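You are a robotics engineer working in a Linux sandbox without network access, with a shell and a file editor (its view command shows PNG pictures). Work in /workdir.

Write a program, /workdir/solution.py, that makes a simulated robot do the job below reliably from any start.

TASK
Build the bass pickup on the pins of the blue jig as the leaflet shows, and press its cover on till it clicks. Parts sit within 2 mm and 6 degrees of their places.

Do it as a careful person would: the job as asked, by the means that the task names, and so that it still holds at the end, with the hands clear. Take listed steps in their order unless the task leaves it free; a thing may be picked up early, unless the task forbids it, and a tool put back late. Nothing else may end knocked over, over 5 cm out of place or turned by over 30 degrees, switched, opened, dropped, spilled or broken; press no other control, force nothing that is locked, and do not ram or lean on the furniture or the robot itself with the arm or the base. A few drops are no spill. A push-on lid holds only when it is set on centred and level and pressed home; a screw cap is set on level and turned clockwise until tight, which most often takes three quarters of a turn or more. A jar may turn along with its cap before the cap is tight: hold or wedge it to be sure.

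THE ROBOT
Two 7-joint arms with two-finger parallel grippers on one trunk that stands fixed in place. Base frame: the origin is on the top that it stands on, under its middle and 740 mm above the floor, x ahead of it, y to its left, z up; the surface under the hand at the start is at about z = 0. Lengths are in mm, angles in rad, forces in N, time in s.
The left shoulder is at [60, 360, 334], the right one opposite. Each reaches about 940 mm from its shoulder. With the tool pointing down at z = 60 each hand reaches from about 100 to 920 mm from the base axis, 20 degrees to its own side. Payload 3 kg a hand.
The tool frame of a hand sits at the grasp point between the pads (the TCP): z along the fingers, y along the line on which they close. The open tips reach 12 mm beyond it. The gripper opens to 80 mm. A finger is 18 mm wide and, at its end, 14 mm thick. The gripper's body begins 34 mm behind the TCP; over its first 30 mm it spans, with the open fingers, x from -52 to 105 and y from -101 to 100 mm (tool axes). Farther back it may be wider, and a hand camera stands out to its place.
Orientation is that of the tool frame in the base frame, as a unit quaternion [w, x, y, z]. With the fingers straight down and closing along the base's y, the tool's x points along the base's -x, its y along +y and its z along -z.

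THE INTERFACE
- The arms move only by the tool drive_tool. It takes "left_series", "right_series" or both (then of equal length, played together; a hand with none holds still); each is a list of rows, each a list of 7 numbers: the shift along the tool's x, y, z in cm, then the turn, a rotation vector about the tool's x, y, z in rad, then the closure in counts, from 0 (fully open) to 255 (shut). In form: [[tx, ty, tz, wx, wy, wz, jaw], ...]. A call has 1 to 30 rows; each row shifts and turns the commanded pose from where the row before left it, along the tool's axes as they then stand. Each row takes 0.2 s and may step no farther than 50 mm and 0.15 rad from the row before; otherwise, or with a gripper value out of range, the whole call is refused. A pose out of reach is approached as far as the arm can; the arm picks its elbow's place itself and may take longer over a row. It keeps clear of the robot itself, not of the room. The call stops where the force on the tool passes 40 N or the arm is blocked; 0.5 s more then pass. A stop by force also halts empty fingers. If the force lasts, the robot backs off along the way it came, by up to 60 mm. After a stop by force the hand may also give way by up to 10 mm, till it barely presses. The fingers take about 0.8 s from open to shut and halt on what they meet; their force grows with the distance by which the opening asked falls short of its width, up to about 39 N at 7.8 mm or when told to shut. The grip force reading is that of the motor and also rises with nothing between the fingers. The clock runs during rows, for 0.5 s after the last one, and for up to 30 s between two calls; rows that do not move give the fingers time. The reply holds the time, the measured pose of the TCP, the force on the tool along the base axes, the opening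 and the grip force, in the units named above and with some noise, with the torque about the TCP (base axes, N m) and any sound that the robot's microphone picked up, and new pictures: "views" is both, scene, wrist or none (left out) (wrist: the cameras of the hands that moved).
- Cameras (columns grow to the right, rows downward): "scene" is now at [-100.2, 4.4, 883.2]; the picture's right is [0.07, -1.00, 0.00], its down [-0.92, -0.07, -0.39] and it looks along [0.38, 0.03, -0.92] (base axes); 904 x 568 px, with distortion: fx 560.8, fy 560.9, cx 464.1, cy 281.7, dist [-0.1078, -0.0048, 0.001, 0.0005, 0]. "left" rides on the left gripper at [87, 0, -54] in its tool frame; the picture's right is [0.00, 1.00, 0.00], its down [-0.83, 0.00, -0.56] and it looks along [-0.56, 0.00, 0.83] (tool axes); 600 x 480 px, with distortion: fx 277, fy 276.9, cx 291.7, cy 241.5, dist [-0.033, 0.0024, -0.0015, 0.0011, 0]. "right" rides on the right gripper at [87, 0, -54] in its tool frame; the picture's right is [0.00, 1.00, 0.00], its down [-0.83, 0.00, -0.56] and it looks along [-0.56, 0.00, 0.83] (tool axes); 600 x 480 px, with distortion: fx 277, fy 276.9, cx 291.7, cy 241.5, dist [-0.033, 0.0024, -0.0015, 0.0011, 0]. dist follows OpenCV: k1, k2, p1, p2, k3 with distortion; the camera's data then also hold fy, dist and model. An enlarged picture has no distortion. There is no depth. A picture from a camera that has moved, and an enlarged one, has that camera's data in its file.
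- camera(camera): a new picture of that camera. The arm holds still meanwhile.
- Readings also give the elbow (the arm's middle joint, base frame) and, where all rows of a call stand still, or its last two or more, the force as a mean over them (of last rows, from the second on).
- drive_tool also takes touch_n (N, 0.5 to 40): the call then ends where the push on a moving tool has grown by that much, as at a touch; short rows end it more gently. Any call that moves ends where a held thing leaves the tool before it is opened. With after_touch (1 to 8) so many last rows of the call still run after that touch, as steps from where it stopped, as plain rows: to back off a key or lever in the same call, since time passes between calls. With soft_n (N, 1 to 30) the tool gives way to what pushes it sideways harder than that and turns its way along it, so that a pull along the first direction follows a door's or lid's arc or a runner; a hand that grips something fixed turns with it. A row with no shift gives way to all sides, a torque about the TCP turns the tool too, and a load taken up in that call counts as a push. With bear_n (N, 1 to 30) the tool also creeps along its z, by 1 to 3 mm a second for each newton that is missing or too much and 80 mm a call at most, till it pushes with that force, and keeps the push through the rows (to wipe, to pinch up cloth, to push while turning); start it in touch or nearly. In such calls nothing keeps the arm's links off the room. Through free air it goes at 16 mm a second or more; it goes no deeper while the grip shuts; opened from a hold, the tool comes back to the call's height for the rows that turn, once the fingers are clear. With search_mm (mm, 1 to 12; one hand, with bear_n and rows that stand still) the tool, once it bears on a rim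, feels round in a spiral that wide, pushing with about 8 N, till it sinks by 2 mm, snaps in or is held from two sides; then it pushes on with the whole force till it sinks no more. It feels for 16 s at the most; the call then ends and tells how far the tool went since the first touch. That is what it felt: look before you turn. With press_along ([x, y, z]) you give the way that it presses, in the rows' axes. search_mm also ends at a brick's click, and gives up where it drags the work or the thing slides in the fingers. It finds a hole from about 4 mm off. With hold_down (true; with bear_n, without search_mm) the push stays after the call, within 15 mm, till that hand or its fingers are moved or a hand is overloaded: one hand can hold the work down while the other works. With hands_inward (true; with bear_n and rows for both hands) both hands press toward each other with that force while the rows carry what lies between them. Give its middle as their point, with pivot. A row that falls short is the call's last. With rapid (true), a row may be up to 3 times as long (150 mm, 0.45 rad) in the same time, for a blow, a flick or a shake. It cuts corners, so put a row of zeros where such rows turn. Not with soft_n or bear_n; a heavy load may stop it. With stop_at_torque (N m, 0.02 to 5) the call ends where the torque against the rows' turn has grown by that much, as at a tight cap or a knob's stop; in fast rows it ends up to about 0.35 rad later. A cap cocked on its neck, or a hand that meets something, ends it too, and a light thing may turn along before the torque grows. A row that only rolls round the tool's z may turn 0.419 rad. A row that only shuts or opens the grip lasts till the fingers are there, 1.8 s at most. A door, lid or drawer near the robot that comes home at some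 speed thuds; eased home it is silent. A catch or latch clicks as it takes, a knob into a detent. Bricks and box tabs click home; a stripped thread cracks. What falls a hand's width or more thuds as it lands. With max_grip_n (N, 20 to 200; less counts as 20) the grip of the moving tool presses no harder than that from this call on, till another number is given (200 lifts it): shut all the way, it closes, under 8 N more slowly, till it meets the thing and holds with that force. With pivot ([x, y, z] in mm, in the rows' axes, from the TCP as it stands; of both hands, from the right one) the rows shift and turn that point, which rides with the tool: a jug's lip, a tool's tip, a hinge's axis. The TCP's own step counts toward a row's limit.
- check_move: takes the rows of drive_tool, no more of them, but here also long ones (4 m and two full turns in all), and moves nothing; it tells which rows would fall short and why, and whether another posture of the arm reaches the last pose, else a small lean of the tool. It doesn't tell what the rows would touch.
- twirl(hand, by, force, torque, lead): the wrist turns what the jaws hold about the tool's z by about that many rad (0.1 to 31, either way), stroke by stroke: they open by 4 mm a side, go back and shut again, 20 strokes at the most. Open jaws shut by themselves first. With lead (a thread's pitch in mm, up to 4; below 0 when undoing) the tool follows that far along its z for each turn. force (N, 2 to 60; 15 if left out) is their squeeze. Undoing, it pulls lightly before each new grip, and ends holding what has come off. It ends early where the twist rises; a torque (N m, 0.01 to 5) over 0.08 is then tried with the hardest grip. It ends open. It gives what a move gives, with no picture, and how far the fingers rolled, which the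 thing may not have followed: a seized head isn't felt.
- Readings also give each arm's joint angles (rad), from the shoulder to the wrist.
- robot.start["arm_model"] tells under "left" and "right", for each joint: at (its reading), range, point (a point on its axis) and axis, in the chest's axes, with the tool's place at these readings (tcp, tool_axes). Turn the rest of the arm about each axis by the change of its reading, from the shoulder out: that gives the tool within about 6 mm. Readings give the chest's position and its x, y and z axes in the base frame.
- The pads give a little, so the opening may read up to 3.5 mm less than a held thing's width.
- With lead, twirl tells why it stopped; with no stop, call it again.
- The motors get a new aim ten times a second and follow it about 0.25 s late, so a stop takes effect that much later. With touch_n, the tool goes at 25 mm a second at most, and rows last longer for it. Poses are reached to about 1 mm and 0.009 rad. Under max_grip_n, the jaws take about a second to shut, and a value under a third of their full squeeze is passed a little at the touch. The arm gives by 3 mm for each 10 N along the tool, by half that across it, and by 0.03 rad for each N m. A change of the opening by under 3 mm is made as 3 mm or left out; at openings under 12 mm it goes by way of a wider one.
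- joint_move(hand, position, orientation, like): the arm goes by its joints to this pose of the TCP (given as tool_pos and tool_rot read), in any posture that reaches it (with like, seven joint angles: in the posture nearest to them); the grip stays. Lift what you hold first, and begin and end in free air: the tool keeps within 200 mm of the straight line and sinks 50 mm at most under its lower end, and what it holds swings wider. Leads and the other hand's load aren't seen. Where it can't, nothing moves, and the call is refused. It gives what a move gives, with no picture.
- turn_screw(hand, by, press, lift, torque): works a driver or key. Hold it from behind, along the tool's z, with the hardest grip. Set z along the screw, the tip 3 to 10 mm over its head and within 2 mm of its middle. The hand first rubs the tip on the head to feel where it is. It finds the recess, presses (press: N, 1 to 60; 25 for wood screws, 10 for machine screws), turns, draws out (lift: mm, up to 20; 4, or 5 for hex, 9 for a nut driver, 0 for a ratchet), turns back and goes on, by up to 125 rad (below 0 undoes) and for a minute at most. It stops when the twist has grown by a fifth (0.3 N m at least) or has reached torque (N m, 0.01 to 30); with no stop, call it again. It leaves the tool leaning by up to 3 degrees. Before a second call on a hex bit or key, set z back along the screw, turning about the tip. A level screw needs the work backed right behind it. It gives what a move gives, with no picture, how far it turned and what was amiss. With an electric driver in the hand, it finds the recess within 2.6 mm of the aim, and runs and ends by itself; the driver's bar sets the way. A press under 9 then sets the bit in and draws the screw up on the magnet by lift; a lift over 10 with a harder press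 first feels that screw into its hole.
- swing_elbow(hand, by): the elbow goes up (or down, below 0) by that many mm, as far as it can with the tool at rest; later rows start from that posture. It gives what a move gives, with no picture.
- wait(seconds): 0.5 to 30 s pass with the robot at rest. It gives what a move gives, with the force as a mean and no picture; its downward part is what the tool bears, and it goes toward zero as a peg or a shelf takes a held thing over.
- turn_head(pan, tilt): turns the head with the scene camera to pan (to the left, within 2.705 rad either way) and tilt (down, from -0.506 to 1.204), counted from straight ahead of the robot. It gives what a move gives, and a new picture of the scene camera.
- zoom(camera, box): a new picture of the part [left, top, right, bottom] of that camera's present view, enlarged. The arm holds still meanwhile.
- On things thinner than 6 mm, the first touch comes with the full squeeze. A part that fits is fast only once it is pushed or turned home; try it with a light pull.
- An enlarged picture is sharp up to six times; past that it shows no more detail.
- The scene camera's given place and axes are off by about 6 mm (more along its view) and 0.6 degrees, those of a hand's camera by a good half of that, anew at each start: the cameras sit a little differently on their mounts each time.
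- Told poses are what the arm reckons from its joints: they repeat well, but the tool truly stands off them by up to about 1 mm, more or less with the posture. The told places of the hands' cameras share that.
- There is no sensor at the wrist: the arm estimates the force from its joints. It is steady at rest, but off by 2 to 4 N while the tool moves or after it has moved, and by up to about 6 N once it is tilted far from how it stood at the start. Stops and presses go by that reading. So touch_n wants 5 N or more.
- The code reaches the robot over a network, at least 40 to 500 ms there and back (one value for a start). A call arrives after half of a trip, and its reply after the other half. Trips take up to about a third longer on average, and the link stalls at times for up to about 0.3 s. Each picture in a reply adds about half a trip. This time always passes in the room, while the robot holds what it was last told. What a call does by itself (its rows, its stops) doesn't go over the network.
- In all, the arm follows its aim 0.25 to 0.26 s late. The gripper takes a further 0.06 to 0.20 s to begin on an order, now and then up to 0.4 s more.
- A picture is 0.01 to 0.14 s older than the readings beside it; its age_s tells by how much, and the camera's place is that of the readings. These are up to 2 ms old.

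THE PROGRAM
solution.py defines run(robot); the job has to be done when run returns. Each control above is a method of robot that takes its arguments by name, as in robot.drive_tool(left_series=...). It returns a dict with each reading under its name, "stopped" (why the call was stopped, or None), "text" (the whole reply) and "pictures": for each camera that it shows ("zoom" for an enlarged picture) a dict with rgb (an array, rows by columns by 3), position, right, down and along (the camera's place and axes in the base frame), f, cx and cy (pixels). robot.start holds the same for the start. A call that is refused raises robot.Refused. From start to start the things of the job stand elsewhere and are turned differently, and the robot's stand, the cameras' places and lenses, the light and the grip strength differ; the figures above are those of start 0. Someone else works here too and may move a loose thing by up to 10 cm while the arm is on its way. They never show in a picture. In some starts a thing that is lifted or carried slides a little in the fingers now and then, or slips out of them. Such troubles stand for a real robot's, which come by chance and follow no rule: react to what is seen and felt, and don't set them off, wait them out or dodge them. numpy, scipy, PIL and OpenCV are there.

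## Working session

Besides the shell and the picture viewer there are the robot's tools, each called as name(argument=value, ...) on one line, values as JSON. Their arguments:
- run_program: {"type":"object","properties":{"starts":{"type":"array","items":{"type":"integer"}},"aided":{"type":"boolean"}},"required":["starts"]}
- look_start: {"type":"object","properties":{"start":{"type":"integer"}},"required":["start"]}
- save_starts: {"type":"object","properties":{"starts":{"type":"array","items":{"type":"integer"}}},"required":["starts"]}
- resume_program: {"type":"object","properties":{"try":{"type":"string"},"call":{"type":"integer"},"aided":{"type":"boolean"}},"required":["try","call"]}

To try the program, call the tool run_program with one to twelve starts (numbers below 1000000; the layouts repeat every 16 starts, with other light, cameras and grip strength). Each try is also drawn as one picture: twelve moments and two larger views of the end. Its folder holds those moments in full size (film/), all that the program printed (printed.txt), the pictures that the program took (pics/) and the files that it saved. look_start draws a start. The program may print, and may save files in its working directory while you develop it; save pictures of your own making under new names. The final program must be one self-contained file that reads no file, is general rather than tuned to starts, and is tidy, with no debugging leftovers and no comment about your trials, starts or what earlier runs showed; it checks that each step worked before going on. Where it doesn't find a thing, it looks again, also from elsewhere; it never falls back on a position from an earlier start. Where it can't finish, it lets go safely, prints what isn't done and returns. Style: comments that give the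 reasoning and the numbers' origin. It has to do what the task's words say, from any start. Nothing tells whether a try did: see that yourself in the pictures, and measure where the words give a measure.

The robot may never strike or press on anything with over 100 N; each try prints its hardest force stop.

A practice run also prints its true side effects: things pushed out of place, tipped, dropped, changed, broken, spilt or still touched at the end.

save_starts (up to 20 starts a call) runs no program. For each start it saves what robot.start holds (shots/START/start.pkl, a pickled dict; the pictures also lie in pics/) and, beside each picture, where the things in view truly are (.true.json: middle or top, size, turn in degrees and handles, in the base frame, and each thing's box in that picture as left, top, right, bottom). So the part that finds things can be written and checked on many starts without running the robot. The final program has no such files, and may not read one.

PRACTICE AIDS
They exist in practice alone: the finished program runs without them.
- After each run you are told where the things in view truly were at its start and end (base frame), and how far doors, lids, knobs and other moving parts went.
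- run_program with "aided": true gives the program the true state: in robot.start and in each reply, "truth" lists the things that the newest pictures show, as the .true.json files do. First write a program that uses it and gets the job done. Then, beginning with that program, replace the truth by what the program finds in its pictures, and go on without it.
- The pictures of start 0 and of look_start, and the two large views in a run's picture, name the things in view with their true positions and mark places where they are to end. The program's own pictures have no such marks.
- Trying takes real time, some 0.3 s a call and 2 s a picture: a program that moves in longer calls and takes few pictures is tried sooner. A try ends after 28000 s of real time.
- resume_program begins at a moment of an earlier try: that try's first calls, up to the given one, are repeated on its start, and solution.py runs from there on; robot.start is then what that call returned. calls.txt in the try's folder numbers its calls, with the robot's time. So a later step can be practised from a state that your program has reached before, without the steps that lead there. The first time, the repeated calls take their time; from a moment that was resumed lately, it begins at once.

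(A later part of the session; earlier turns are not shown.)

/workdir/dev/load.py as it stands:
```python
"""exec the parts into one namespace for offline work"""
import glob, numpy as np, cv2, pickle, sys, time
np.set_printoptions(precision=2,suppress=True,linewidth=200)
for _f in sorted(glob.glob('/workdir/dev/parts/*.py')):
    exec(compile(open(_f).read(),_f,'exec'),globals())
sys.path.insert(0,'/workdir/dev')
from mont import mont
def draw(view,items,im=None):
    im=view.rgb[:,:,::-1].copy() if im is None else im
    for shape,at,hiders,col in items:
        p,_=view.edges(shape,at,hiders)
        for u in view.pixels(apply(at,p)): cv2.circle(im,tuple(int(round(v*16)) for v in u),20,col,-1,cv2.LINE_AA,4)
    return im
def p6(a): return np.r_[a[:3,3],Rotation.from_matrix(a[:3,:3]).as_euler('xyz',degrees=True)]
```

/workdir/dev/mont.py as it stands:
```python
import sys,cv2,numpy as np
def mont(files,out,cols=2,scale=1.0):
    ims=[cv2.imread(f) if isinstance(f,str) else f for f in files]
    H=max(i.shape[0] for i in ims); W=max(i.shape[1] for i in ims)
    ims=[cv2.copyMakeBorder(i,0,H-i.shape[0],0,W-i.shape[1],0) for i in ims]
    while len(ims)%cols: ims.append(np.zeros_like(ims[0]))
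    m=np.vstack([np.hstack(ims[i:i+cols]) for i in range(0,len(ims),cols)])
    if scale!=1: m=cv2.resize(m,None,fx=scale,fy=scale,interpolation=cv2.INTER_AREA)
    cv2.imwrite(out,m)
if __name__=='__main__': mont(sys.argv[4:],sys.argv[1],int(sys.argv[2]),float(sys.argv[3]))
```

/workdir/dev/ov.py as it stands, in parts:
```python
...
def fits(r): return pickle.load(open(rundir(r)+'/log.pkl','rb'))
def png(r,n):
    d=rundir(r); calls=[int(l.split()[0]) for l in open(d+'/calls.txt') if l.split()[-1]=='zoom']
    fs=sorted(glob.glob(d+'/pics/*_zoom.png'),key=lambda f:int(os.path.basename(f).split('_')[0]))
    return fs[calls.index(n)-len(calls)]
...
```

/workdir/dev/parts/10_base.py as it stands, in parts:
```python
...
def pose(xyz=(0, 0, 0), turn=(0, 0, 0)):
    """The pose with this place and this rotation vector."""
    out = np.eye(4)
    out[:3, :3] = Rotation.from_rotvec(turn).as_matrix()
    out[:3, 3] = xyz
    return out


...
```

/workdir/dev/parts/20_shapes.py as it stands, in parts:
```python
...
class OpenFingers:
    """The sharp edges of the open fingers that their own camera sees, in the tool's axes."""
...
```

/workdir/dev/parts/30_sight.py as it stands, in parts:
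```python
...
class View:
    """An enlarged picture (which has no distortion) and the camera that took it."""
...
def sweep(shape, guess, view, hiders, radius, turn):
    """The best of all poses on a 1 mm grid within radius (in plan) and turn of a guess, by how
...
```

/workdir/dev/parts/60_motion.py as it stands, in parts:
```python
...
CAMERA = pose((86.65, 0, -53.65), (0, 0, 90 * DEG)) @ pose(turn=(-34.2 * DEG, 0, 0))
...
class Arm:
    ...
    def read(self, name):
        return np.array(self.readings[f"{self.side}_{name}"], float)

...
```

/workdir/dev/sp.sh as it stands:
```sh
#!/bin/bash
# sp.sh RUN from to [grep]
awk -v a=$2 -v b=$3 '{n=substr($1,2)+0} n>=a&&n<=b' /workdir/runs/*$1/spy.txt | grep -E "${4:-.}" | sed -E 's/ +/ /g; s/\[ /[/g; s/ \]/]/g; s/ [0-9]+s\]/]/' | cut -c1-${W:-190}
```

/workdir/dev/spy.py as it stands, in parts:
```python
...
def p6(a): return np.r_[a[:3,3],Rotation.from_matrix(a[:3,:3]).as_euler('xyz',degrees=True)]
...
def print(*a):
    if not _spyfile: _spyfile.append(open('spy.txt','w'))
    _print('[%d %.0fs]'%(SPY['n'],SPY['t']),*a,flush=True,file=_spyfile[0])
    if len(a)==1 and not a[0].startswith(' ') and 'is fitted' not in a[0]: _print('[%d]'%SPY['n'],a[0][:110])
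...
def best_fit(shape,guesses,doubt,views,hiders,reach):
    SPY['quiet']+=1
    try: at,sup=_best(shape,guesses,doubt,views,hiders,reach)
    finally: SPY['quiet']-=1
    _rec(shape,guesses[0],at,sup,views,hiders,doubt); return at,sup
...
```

View /workdir/pics/m.png

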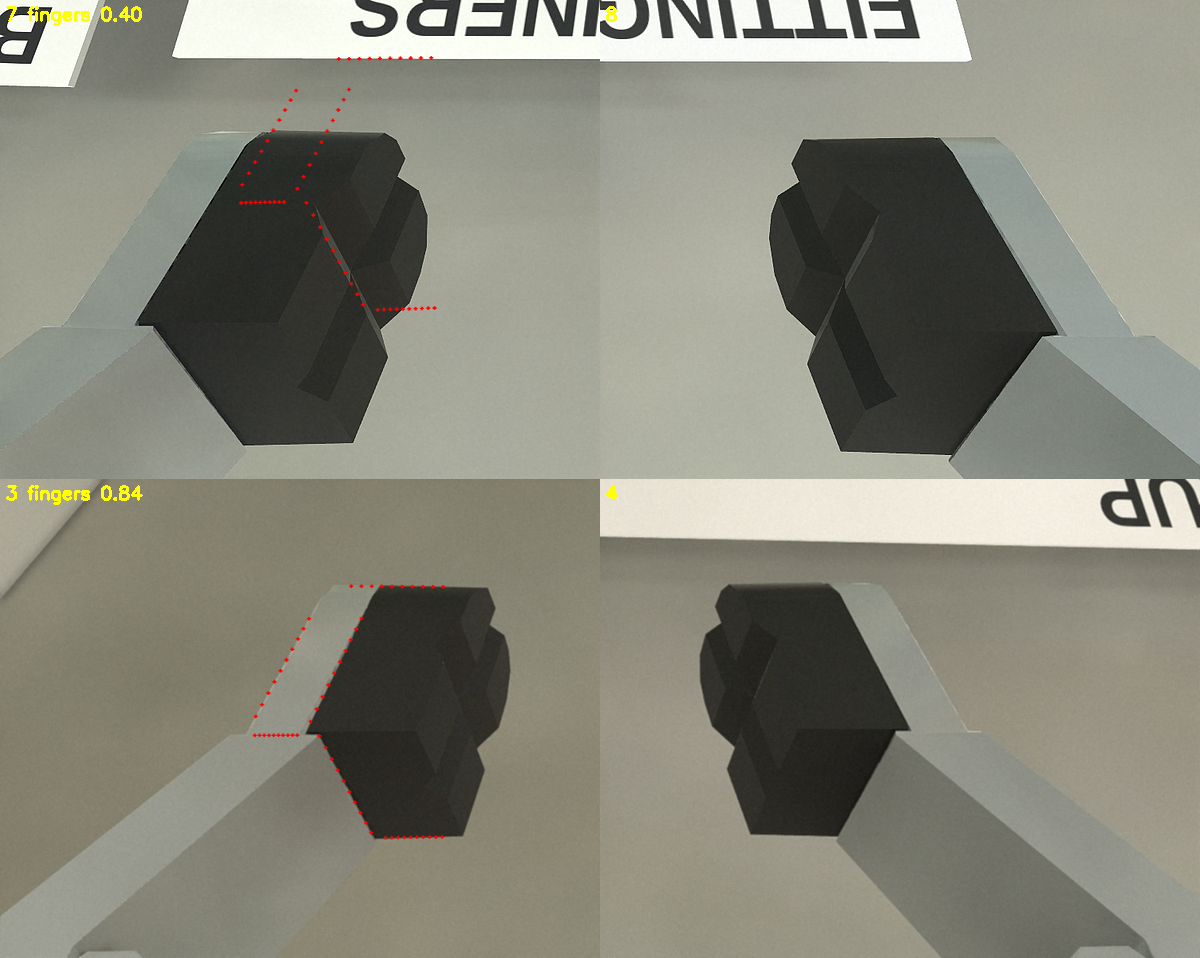

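```bash
cd /workdir && cat > dev/c1.py <<'E'
exec(open('/workdir/dev/ov.py').read().split("if __name__")[0])
import json
def calviews(r,e):
    out=[]
    for n in (e['n'],e['n']+1):
        f=png(r,n); j=json.load(open(f[:-4]+'.json'))
        j['rgb']=cv2.imread(f)[:,:,::-1]
        out.append(View(j,CAMERA))
    return out
if __name__=='__main__':
  for d in sorted(glob.glob('/workdir/runs/02[0-3]_*')):
    r=os.path.basename(d)
    try: L=fits(r)
    except Exception: continue
    for e in [e for e in L if e['shape']=='fingers'][:2]:
        views=calviews(r,e); fingers=OpenFingers()
        t0=time.time()
        g=[np.mean([sweep(fingers, pose((0, 0, z)), view, [], 16, 0) for view in views], 0) for z in np.arange(-17.5, 18, 2.5)]
        at,s=best_fit(fingers,g,(4,4,4,.35,.35,.35),views,(),1.2)
        print(r,'%.2f'%e['sup'],p6(e['at']),'| %.2f'%s,p6(at),'cam',(CAMERA[:3,:3].T@at[:3,3]).round(1),'%.1fs'%(time.time()-t0))
E
python3 dev/c1.py
```

```text
020_start0 0.81 [ 0.12  2.86  3.03 -0.3  -0.17  0.15] | 0.81 [ 0.12  2.86  3.03 -0.3  -0.17  0.15] cam [ 2.9 -1.8  2.4] 0.7s
020_start0 0.88 [ 0.8   2.53  0.3  -0.16 -0.26  0.08] | 0.88 [ 0.8   2.53  0.3  -0.16 -0.26  0.08] cam [ 2.5 -0.8 -0.2] 0.7s
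020_start1 0.89 [-5.24 -2.75  6.33 -0.26 -0.12  0.11] | 0.89 [-5.24 -2.75  6.33 -0.26 -0.12  0.11] cam [-2.8  0.8  8.2] 0.6s
020_start1 0.86 [-1.35  1.54 -4.77 -0.22 -0.23  0.11] | 0.86 [-1.35  1.54 -4.77 -0.22 -0.23  0.11] cam [ 1.5  3.8 -3.2] 0.7s
020_start2 0.83 [-3.94  4.76  0.84 -0.12 -0.24  0.02] | 0.83 [-3.94  4.76  0.84 -0.12 -0.24  0.02] cam [4.8 2.8 2.9] 0.7s
020_start2 0.86 [ 0.86 -2.01 -0.09  0.22  0.13 -0.35] | 0.86 [ 0.86 -2.01 -0.09  0.22  0.13 -0.35] cam [-2.  -0.7 -0.6] 1.0s
020_start3 0.86 [-2.95  2.11  5.4   0.25  0.1   0.25] | 0.86 [-2.95  2.11  5.4   0.25  0.1   0.25] cam [ 2.1 -0.6  6.1] 0.9s
020_start3 0.73 [-2.96  2.87  3.04  0.08 -0.2   0.01] | 0.73 [-2.96  2.87  3.04  0.08 -0.2   0.01] cam [2.9 0.7 4.2] 0.8s
023_start0 0.81 [ 0.13  2.86  3.03 -0.3  -0.17  0.15] | 0.81 [ 0.13  2.86  3.03 -0.3  -0.17  0.15] cam [ 2.9 -1.8  2.4] 0.7s
023_start0 0.88 [ 0.79  2.53  0.31 -0.16 -0.27  0.06] | 0.88 [ 0.79  2.53  0.31 -0.16 -0.27  0.06] cam [ 2.5 -0.8 -0.2] 1.0s
023_start1 0.89 [-5.25 -2.75  6.33 -0.26 -0.13  0.11] | 0.89 [-5.25 -2.75  6.33 -0.26 -0.13  0.11] cam [-2.8  0.8  8.2] 1.1s
023_start1 0.86 [-1.35  1.54 -4.77 -0.23 -0.22  0.11] | 0.86 [-1.35  1.54 -4.77 -0.23 -0.22  0.11] cam [ 1.5  3.8 -3.2] 1.1s
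023_start10 0.90 [-2.05 -0.18  0.52  0.2  -0.2  -0.19] | 0.90 [-2.05 -0.18  0.52  0.2  -0.2  -0.19] cam [-0.2  1.4  1.6] 0.8s
023_start10 0.85 [ 0.37  1.29 -2.2  -0.18 -0.15 -0.02] | 0.85 [ 0.37  1.29 -2.2  -0.18 -0.15 -0.02] cam [ 1.3  0.9 -2. ] 0.8s
023_start11 0.83 [ 1.77 -1.5   2.67  0.05  0.04  0.01] | 0.83 [ 1.77 -1.5   2.67  0.05  0.04  0.01] cam [-1.5 -3.   1.2] 0.6s
023_start11 0.76 [-0.46 -0.2  -4.98  0.19 -0.33  0.14] | 0.76 [-0.46 -0.2  -4.98  0.19 -0.33  0.14] cam [-0.2  3.2 -3.9] 0.6s
023_start12 0.86 [ 0.84  2.1  -1.49 -0.17 -0.05  0.13] | 0.86 [ 0.84  2.1  -1.49 -0.17 -0.05  0.13] cam [ 2.1  0.1 -1.7] 0.7s
023_start12 0.91 [-2.7   3.53  3.72 -0.01  0.01 -0.33] | 0.91 [-2.7   3.53  3.72 -0.01  0.01 -0.33] cam [3.5 0.1 4.6] 0.6s
023_start13 0.84 [-3.35  0.55  1.3   0.32 -0.21  0.11] | 0.84 [-3.35  0.55  1.3   0.32 -0.21  0.11] cam [0.5 2.  3. ] 0.6s
023_start13 0.40 [ 1.97 -0.07  3.87  0.74  0.01 -0.84] | 0.85 [  9.96  -0.52 -12.24  -0.3   -0.13  -0.07] cam [ -0.5  -1.4 -15.7] 0.6s
023_start15 0.88 [ 2.33 -1.63 -5.63 -0.11 -0.02  0.04] | 0.88 [ 2.33 -1.63 -5.63 -0.11 -0.02  0.04] cam [-1.6  1.2 -6. ] 1.0s
023_start15 0.88 [ 0.11  1.29 -2.76  0.05 -0.16 -0.13] | 0.88 [ 0.11  1.29 -2.76  0.05 -0.16 -0.13] cam [ 1.3  1.5 -2.3] 0.9s
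023_start4 0.88 [ 1.74  1.04 -1.16  0.01 -0.11  0.21] | 0.88 [ 1.74  1.04 -1.16  0.01 -0.11  0.21] cam [ 1.  -0.8 -1.9] 0.9s
023_start4 0.83 [ 1.68 -2.86 -1.63 -0.05  0.05  0.17] | 0.83 [ 1.68 -2.86 -1.63 -0.05  0.05  0.17] cam [-2.9 -0.5 -2.3] 1.0s
023_start6 0.88 [ 2.55  1.23 -2.1   0.14 -0.39  0.2 ] | 0.88 [ 2.55  1.23 -2.1   0.14 -0.39  0.2 ] cam [ 1.2 -0.9 -3.2] 0.7s
023_start6 0.82 [ 0.23 -1.91 -2.63  0.13 -0.01 -0.47] | 0.82 [ 0.23 -1.91 -2.63  0.13 -0.01 -0.47] cam [-1.9  1.3 -2.3] 0.9s
023_start7 0.87 [ 2.47 -3.7  -2.85  0.1  -0.18  0.15] | 0.87 [ 2.47 -3.7  -2.85  0.1  -0.18  0.15] cam [-3.7 -0.4 -3.7] 0.8s
023_start7 0.84 [-3.45  0.74  6.4  -0.03 -0.17 -0.01] | 0.84 [-3.45  0.74  6.4  -0.03 -0.17 -0.01] cam [ 0.7 -0.7  7.2] 0.7s
023_start8 0.88 [-3.88 -0.58  5.23  0.04 -0.26  0.33] | 0.88 [-3.88 -0.58  5.23  0.04 -0.27  0.33] cam [-0.6  0.3  6.5] 0.6s
023_start8 0.84 [ 4.17  5.43 -2.39 -0.04  0.   -0.08] | 0.84 [ 4.17  5.43 -2.39 -0.04  0.   -0.08] cam [ 5.4 -2.1 -4.3] 0.6s
023_start9 0.84 [-0.38  2.47 -3.94  0.16 -0.31  0.05] | 0.84 [-0.38  2.47 -3.94  0.16 -0.31  0.05] cam [ 2.5  2.5 -3.1] 0.7s
023_start9 0.86 [ 6.2   1.76 -5.91 -0.26 -0.25 -0.01] | 0.86 [ 6.2   1.76 -5.91 -0.26 -0.25 -0.01] cam [ 1.8 -1.8 -8.4] 0.6s
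```

```bash
cd /workdir && grep -l -E "slipped|SLIP|left the tool" runs/*/spy.txt runs/*/printed.txt 2>/dev/null; for f in $(grep -l -E "slipped|SLIP|left the tool" runs/*/spy.txt); do echo == $f; grep -E -B3 -A4 -m1 "slipped|SLIP|left the tool" $f | sed -E 's/ +/ /g' | cut -c1-260; done; echo; for f in runs/01[4-9]*/spy.txt runs/02*/spy.txt; do echo $f $(grep -c "took" $f) $(grep "fit check_hold" $f | sed -E 's/.*check_hold ([a-z]+).* d \[([^]]*)\].*/\1 \2/' | awk '{m=0; for(i=2;i<=4;i++) if($i*$i>m) m=$i*$i; if(m>1.7) printf "%s(%.1f,%.1f,%.1f,%.0f) ", $1,$2,$3,$4,$6}'); done
```

```text
runs/019_start5/spy.txt
runs/020_start3/spy.txt
runs/019_start5/printed.txt
runs/020_start3/printed.txt
== runs/019_start5/spy.txt
[139 196s] PLAN coil [395. 208.] seat left lean -0 yaw -46 open 31.7 cost 0.7 to [327. -7.] q [ 0.45 0.19 0. 2.75 -0. 0.2 -0.36] 0.4s
[143 203s] drive {'touch_n': 8} off [ 0.1 -0.54 0.34 0.12 -0.3 0.01] F [-0.1 -0.6 -0.8] T [ 0.12 0.09 -0.02] z 21.6
[144 204s] took coil w 22.6 hold [ 19.1 0.49 21.86 -179.98 0.41 -0.01]
[146 208s] joint_move left stopped (left hand): the held thing left the tool; the commanded pose is now the measured one F [0.4, -1.2, 0.6] w 0.0
[146 208s] fitting the coil: the coil slipped out of the fingers
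[153 211s] FIND {'block': 1, 'cover': 1, 'coil': 1, 'pole': 8} -> bl(251,-193|86) co(440,61|79) po(478,-86|84) po(358,-168|84) po(474,-57|81) po(153,-128|82) po(204,-325|81) po(256,-80|66) po(259,-23|66) po(215,-8|67) 3.4s
[164 234s] FIND {'coil': 1} -> 0.1s
[175 251s] FIND {'coil': 1} -> 0.6s
== runs/020_start3/spy.txt
[108 159s] PLAN coil [345. 10.] seat left lean -0 yaw -82 open 30.6 cost 1.3 to [278. -58.] q [ 0.87 0.28 0. 2.59 -0. 0.26 -0.56] 0.1s
[111 164s] drive {'touch_n': 8} off [-0.09 0.19 0.45 0.07 0.09 -0.08] F [-0.2 1.2 2. ] T [-0.13 0.1 0.04] z 17.5
[112 166s] took coil w 23.1 hold [-18.93 -0.18 17.54 179.98 -0.14 0.08]
[113 167s] drive_tool left stopped in row 5 (left hand): the held thing left the tool; the commanded pose is now the measured one F [-0.7, -0.8, 2.7] w 0.0
[115 167s] SLIP at [341.9, 28.7, 57.7] [('wound coil', [343.0, 19.0, 7.0], -68.0, 0), ('steel pole piece', [388.0, -25.0, 12.0], 135.0, 0)]
[115 167s] fitting the coil: the coil slipped out of the fingers
[123 175s] FIND {'block': 1, 'cover': 1, 'coil': 2, 'pole': 8} -> bl(203,-243|85) co(392,168|95) co(284,115|100) co(341,17|100) po(446,-267|88) po(329,-291|88) po(385,-26|72) po(126,-35|71) po(235,-97|68) po(208,-63|65) poL(371,-219|71) po(211,26|66) 2.6s
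[123 175s] PLAN coil [284. 115.] seat right lean -0 yaw 86 open 31.7 cost 1.4 to [278. -58.] q [ 1.14 0.47 0. 2.23 0. 0.44 -0.36] 0.5s

runs/015_start14/spy.txt 6 baseplate(-0.5,0.1,3.3,5)
runs/018_start14/spy.txt 6
runs/018_start5/spy.txt 5 spacer(-2.6,-0.0,0.1,-0)
runs/019_start14/spy.txt 22 spacer(2.3,0.1,0.8,0) pole(0.5,0.4,-1.3,0) cover(-2.0,0.5,-0.8,-0) cover(1.6,0.3,-0.0,0)
runs/019_start5/spy.txt 6 magnet(1.3,0.1,0.5,-0)
runs/020_start0/spy.txt 13 pole(0.1,1.3,0.0,2)
runs/020_start1/spy.txt 2
runs/020_start2/spy.txt 13
runs/020_start3/spy.txt 18 spacer(0.2,0.1,-1.4,0) pole(1.4,-0.0,0.4,0)
runs/023_start0/spy.txt 13 spacer(-2.1,0.1,-1.4,-1) spacer(1.9,0.1,-0.8,1)
runs/023_start1/spy.txt 15
runs/023_start10/spy.txt 17
runs/023_start11/spy.txt 16
runs/023_start12/spy.txt 18
runs/023_start13/spy.txt 0
runs/023_start15/spy.txt 15 spacer(-2.5,-0.0,-1.5,-1) spacer(2.7,0.0,-0.2,0)
runs/023_start4/spy.txt 22 coil(-1.5,-0.5,-0.6,0) cover(1.5,-0.3,-0.3,1) cover(1.4,-0.3,-0.2,0) cover(1.4,-0.5,-0.3,1) cover(1.8,0.0,-0.4,1) cover(1.4,0.3,-0.1,1)
runs/023_start6/spy.txt 16 spacer(1.9,0.6,1.5,0)
runs/023_start7/spy.txt 22 spacer(-3.1,0.0,0.2,-0) cover(-0.2,0.1,-2.1,-0)
runs/023_start8/spy.txt 18
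runs/023_start9/spy.txt 16
```

```bash
cd /workdir && python3 - <<'E'
import pickle,glob,re,numpy as np
np.set_printoptions(precision=2,suppress=True,linewidth=200)
s=pickle.load(open('shots/0/start.pkl','rb'))
print(np.array(s['arm_model']['right']['range']).T)
P=[];R=[]
for f in glob.glob('runs/02*/spy.txt'):
    for l in open(f):
        if 'PLAN' in l: P.append([float(x) for x in re.search(r' q \[([^]]*)\]',l).group(1).split()])
        if 'REFUSED' in l: R.append([float(x) for x in re.findall(r'\[([^]]*)\]',l)[-1].split()])
P=np.array(P); print(np.percentile(P,[0,2,10,50,90,98,100],axis=0))
R=np.unique(np.round(R,1),axis=0); print(R[R[:,5]<0.9])
E
```

```text
[[-2.86 -1.73 -2.86  0.1  -2.86 -0.58 -3.65]
 [ 2.86  1.73  2.86  3.04  2.86  3.12  2.08]]
[[-1.17  0.04 -0.7   0.83 -2.69 -0.29 -3.16]
 [-0.84  0.09 -0.36  1.32 -1.78 -0.22 -2.88]
 [ 0.29  0.18  0.    1.65 -0.24  0.16 -2.01]
 [ 0.99  0.39  0.    2.37  0.    0.4  -0.58]
 [ 1.22  0.79  0.2   2.82  0.    0.86  0.84]
 [ 1.34  1.01  0.8   2.94  0.32  1.11  1.26]
 [ 2.16  1.35  1.05  2.97  2.77  1.53  1.74]]
[[ 0.1 -0.1 -0.3  2.7 -1.6  0.  -1.1]
 [ 0.1 -0.  -0.3  2.7 -1.7 -0.  -1.1]
 [ 0.1  0.3 -0.5  2.6 -1.8 -0.2 -2.1]
 [ 0.3  0.3  0.6  2.5  2.8 -0.4 -3.5]
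 [ 0.3  1.2  1.   2.2 -0.  -0.1  1.6]
 [ 0.3  1.2  1.1  2.3  0.1 -0.   1.6]
 [ 0.4  0.  -0.6  2.6 -2.  -0.1 -1.8]
 [ 0.4  0.2 -0.7  2.6 -2.6 -0.4 -2.4]
 [ 0.4  0.3 -0.7  2.5 -2.8 -0.4 -2.1]
 [ 0.4  0.3 -0.7  2.5 -2.7 -0.4  0.9]
 [ 0.4  0.4  0.5  2.5  2.6 -0.3 -3.3]
 [ 0.5 -0.1 -0.6  2.6 -1.9 -0.1 -1.9]
 [ 0.5  0.2 -0.9  2.6 -2.7 -0.4  0.8]
 [ 0.5  0.2  0.4  2.5  1.8 -0.2 -2.6]
 [ 0.5  0.2  0.4  2.5  1.8 -0.2 -2.5]
 [ 0.5  0.2  0.4  2.5  1.8 -0.1  0.6]
 [ 0.6  0.1 -0.5  2.7 -1.6 -0.1  0.8]
 [ 0.6  0.2 -0.9  2.5 -2.8 -0.5  1. ]
 [ 0.6  0.2 -0.6  2.6 -1.8 -0.2  1. ]
 [ 0.6  0.2 -0.5  2.7 -1.7 -0.2  0.9]
 [ 0.6  0.3  0.3  2.5  1.7 -0.1  0.7]
 [ 0.8  0.2 -1.   2.6 -2.8 -0.4 -2.2]
 [ 0.8  0.7  0.7  2.2 -0.   0.1 -1.1]
 [ 1.4  0.6 -0.   2.  -1.4 -0.1  1.2]]
```

```bash
cd /workdir && W=330 dev/sp.sh 023_start7 262 276; ls runs/023_start7; grep -h -E "stopped in row|stopped \(" runs/02[0-3]*/spy.txt | grep -v TOUCH | cut -c1-200 | head
```

```text
[263] fit check_base coil pic 263 sup 0.93 d [-0.28 -0.26 -0.32 -0.43 0.06 -0.04] at [329.52 -7.13 29.91 -0.43 0.06 90.13]
[264] fit check_seat pole pic 264 sup 0.88 d [-0.12 -0. 0.74 -0. -0.9 0.] at [329.49 -35.64 25.67 -0.06 -1.34 0.21]
[264] SEAT pole True [-0.12 -0. 0.74 -0. -0.9 0.]
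[264] the pole is fitted
[264] PLAN pole [176. -145.] seat left lean -0 yaw -45 open 17.4 cost 0.8 to [330. -17.] q [1.35 0.4 0. 2.32 0. 0.42 0.56] 1.0s
[266] fit examine pole pic 266 sup 0.68 d [-0.33 -0.37 0.32 -0.06 -0.02 -0.] at [176.58 -143.23 0.29 -0.05 -0.03 0.]
[267] fit examine pole pic 267 sup 0.69 d [0.28 -0.16 0.15 -0.06 0. -0.] at [138.99 -141.09 0.11 -0.04 -0. -0.]
[267] PLAN pole [177. -143.] seat left lean -0 yaw -45 open 17.4 cost 0.7 to [330. -17.] q [1.34 0.39 0. 2.33 -0. 0.42 0.56] 1.2s
[270] drive {'touch_n': 8} off [0.07 -0.6 0.09 0.09 0.21 -0.16] F [-0.9 0.1 -0.3] T [0.02 0.07 0.01] z 29.2
[271] drive_tool left stops so far: 1, the hardest at 40 N / stopped in row 1 (left hand): the force on the tool passed its limit at 40 N (the readings are from after the stop); the commanded pose is now the measured one F [-1.3, -0.1, 5.2] w 8.1
[271] took pole w 8.1 hold [0.71 0.91 31.11 179.91 0.13 135.08]
[272] drive_tool left stops so far: 1, the hardest at 40 N F [0.1, -0.4, -0.4] w 8.1
[273] joint_move left stops so far: 1, the hardest at 40 N F [-1.7, -1.0, -0.1] w 8.1
[274] fit check_hold pole pic 274 sup 0.98 d [-1.27 -0.93 0.52 -1.3 1.41 -0.] at [327.58 -16.34 74.7 -1.21 1.1 -44.55]
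[275] fit check_base coil pic 275 sup 0.95 d [-0.2 -0.32 0.41 -0.02 0.13 0.11] at [328.79 -7.32 30.32 -0.02 0.13 90.23]
[276] drive_tool left stops so far: 1, the hardest at 40 N F [-2.3, 0.6, 0.9] w 8.1
[276] drive {'touch_n': 12} off [-0.43 0.15 -0.56 0.12 -0.12 0.23] F [-2.3 0.6 0.9] T [-0.13 -0.18 -0.05] z 62.5
calls.txt
film
film.png
log.pkl
pics
printed.txt
snaps.pkl
solution.py
spy.txt
[113 167s]    drive_tool left stopped in row 5 (left hand): the held thing left the tool; the commanded pose is now the measured one F [-0.7, -0.8, 2.7] w 0.0
[271 395s]    drive_tool left stops so far: 1, the hardest at 40 N / stopped in row 1 (left hand): the force on the tool passed its limit at 40 N (the readings are from after the stop); the commanded 
```

```bash
cd /workdir && grep -h "took" runs/02[0-3]*/spy.txt | awk '{print $4, $6}' | sort | awk '{a[$1]=a[$1]" "$2} END{for(k in a) print k, a[k]}' | python3 -c "
import sys,numpy as np
for l in sys.stdin:
    p=l.split(); v=np.array(p[1:],float); print(p[0],len(v),np.percentile(v,[0,5,50,95,100]))
"; grep -h "SEAT" runs/02[0-3]*/spy.txt | python3 -c "
import sys,re,numpy as np,collections
np.set_printoptions(precision=1,suppress=True)
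D=collections.defaultdict(list)
for l in sys.stdin:
    p=l.split(); D[p[3]].append([float(x) for x in re.findall(r'\[([^]]*)\]',l)[-1].split()])
for k,v in D.items(): v=np.array(v); print(k,len(v),'mean',v.mean(0),'sd',v.std(0),'max',abs(v).max(0))
"; grep -h "fit check_seat" runs/02[0-3]*/spy.txt | awk '{print $5,$9}' | python3 -c "
import sys,numpy as np,collections
D=collections.defaultdict(list)
for l in sys.stdin: p=l.split(); D[p[0]].append(float(p[1]))
for k,v in D.items(): print(k,np.percentile(v,[0,10,50,100]))
"; grep -c "fit check_hold cover" runs/023*/spy.txt | tr '\n' ' '; grep -h "bear_n" runs/023*/spy.txt | cut -c1-150 | head -4
```

```text
spacer 30 [5.3 5.3 5.5 5.6 5.6]
pole 119 [7.8 7.9 8.1 8.4 8.4]
magnet 17 [12.   12.08 12.2  12.3  12.3 ]
cover 23 [56.5 56.6 56.7 56.8 56.8]
coil 29 [22.4  22.4  22.8  23.06 23.1 ]
baseplate 16 [51.9   51.975 52.1   52.2   52.2  ]
baseplate 16 mean [ 0.1 -0.1  0.2  0.1  0.1  0.2] sd [0.3 0.8 0.2 0.2 0.2 0.2] max [0.6 1.4 0.7 0.4 0.5 0.5]
spacer 29 mean [ 0.  -0.   0.2 -0.7  0.  -0. ] sd [0.4 0.2 0.2 0.8 0.1 0. ] max [0.7 0.4 0.5 2.  0.3 0.1]
magnet 14 mean [ 0.   0.  -0.  -0.1 -0.   0. ] sd [0.4 0.2 0.1 1.2 0.2 0. ] max [0.6 0.3 0.2 1.8 0.5 0.1]
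coil 28 mean [-0.  -0.1  0.1  0.1 -0.  -0. ] sd [0.3 0.4 0.2 0.6 0.1 0.1] max [0.6 0.9 0.5 1.  0.2 0.4]
pole 108 mean [-0.  -0.   0.5  0.2 -0.1  0. ] sd [0.1 0.1 0.3 0.5 0.4 0. ] max [0.3 0.3 1.2 1.4 1.2 0. ]
cover 10 mean [ 0.  -0.1  0.2  0.5  0.1 -0. ] sd [0.1 0.2 0.2 1.3 0.3 0.3] max [0.2 0.5 0.6 3.2 0.7 0.8]
baseplate [0.91  0.935 0.97  0.98 ]
spacer [0.84  0.896 0.96  1.   ]
magnet [0.96 0.98 1.   1.  ]
coil [0.89  0.897 0.95  1.   ]
pole [0.79  0.849 0.94  1.   ]
cover [0.67 0.67 0.77 0.83]
runs/023_start0/spy.txt:0 runs/023_start1/spy.txt:2 runs/023_start10/spy.txt:1 runs/023_start11/spy.txt:1 runs/023_start12/spy.txt:1 runs/023_start13/spy.txt:0 runs/023_start15/spy.txt:1 runs/023_start4/spy.txt:14 runs/023_start6/spy.txt:0 runs/023_start7/spy.txt:13 runs/023_start8/spy.txt:1 runs/023_start9/spy.txt:1 [339 495s]    drive {'bear_n': 28} off [-0.35 -0.1  -0.69  0.04  0.08  0.1 ] F [-8.1  6.7 29.7] T [0.09 0.19 0.13] z 42.4
[333 578s]    drive {'bear_n': 28} off [-0.3  -0.3   0.07 -0.05  0.34 -0.27] F [-6.8 -6.7 27.6] T [-0.21  0.01 -0.1 ] z 40.9
[345 507s]    drive {'bear_n': 28} off [-0.41 -0.52  0.32  0.03 -0.02  0.18] F [-3.2 -6.8 28.6] T [-0.43  0.13  0.17] z 41.9
[424 807s]    drive {'bear_n': 28} off [ 0.01  0.3   0.29 -0.02 -0.07 -0.01] F [-3.7 19.4 28.1] T [-0.15  0.48  0.13] z 42.0
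```

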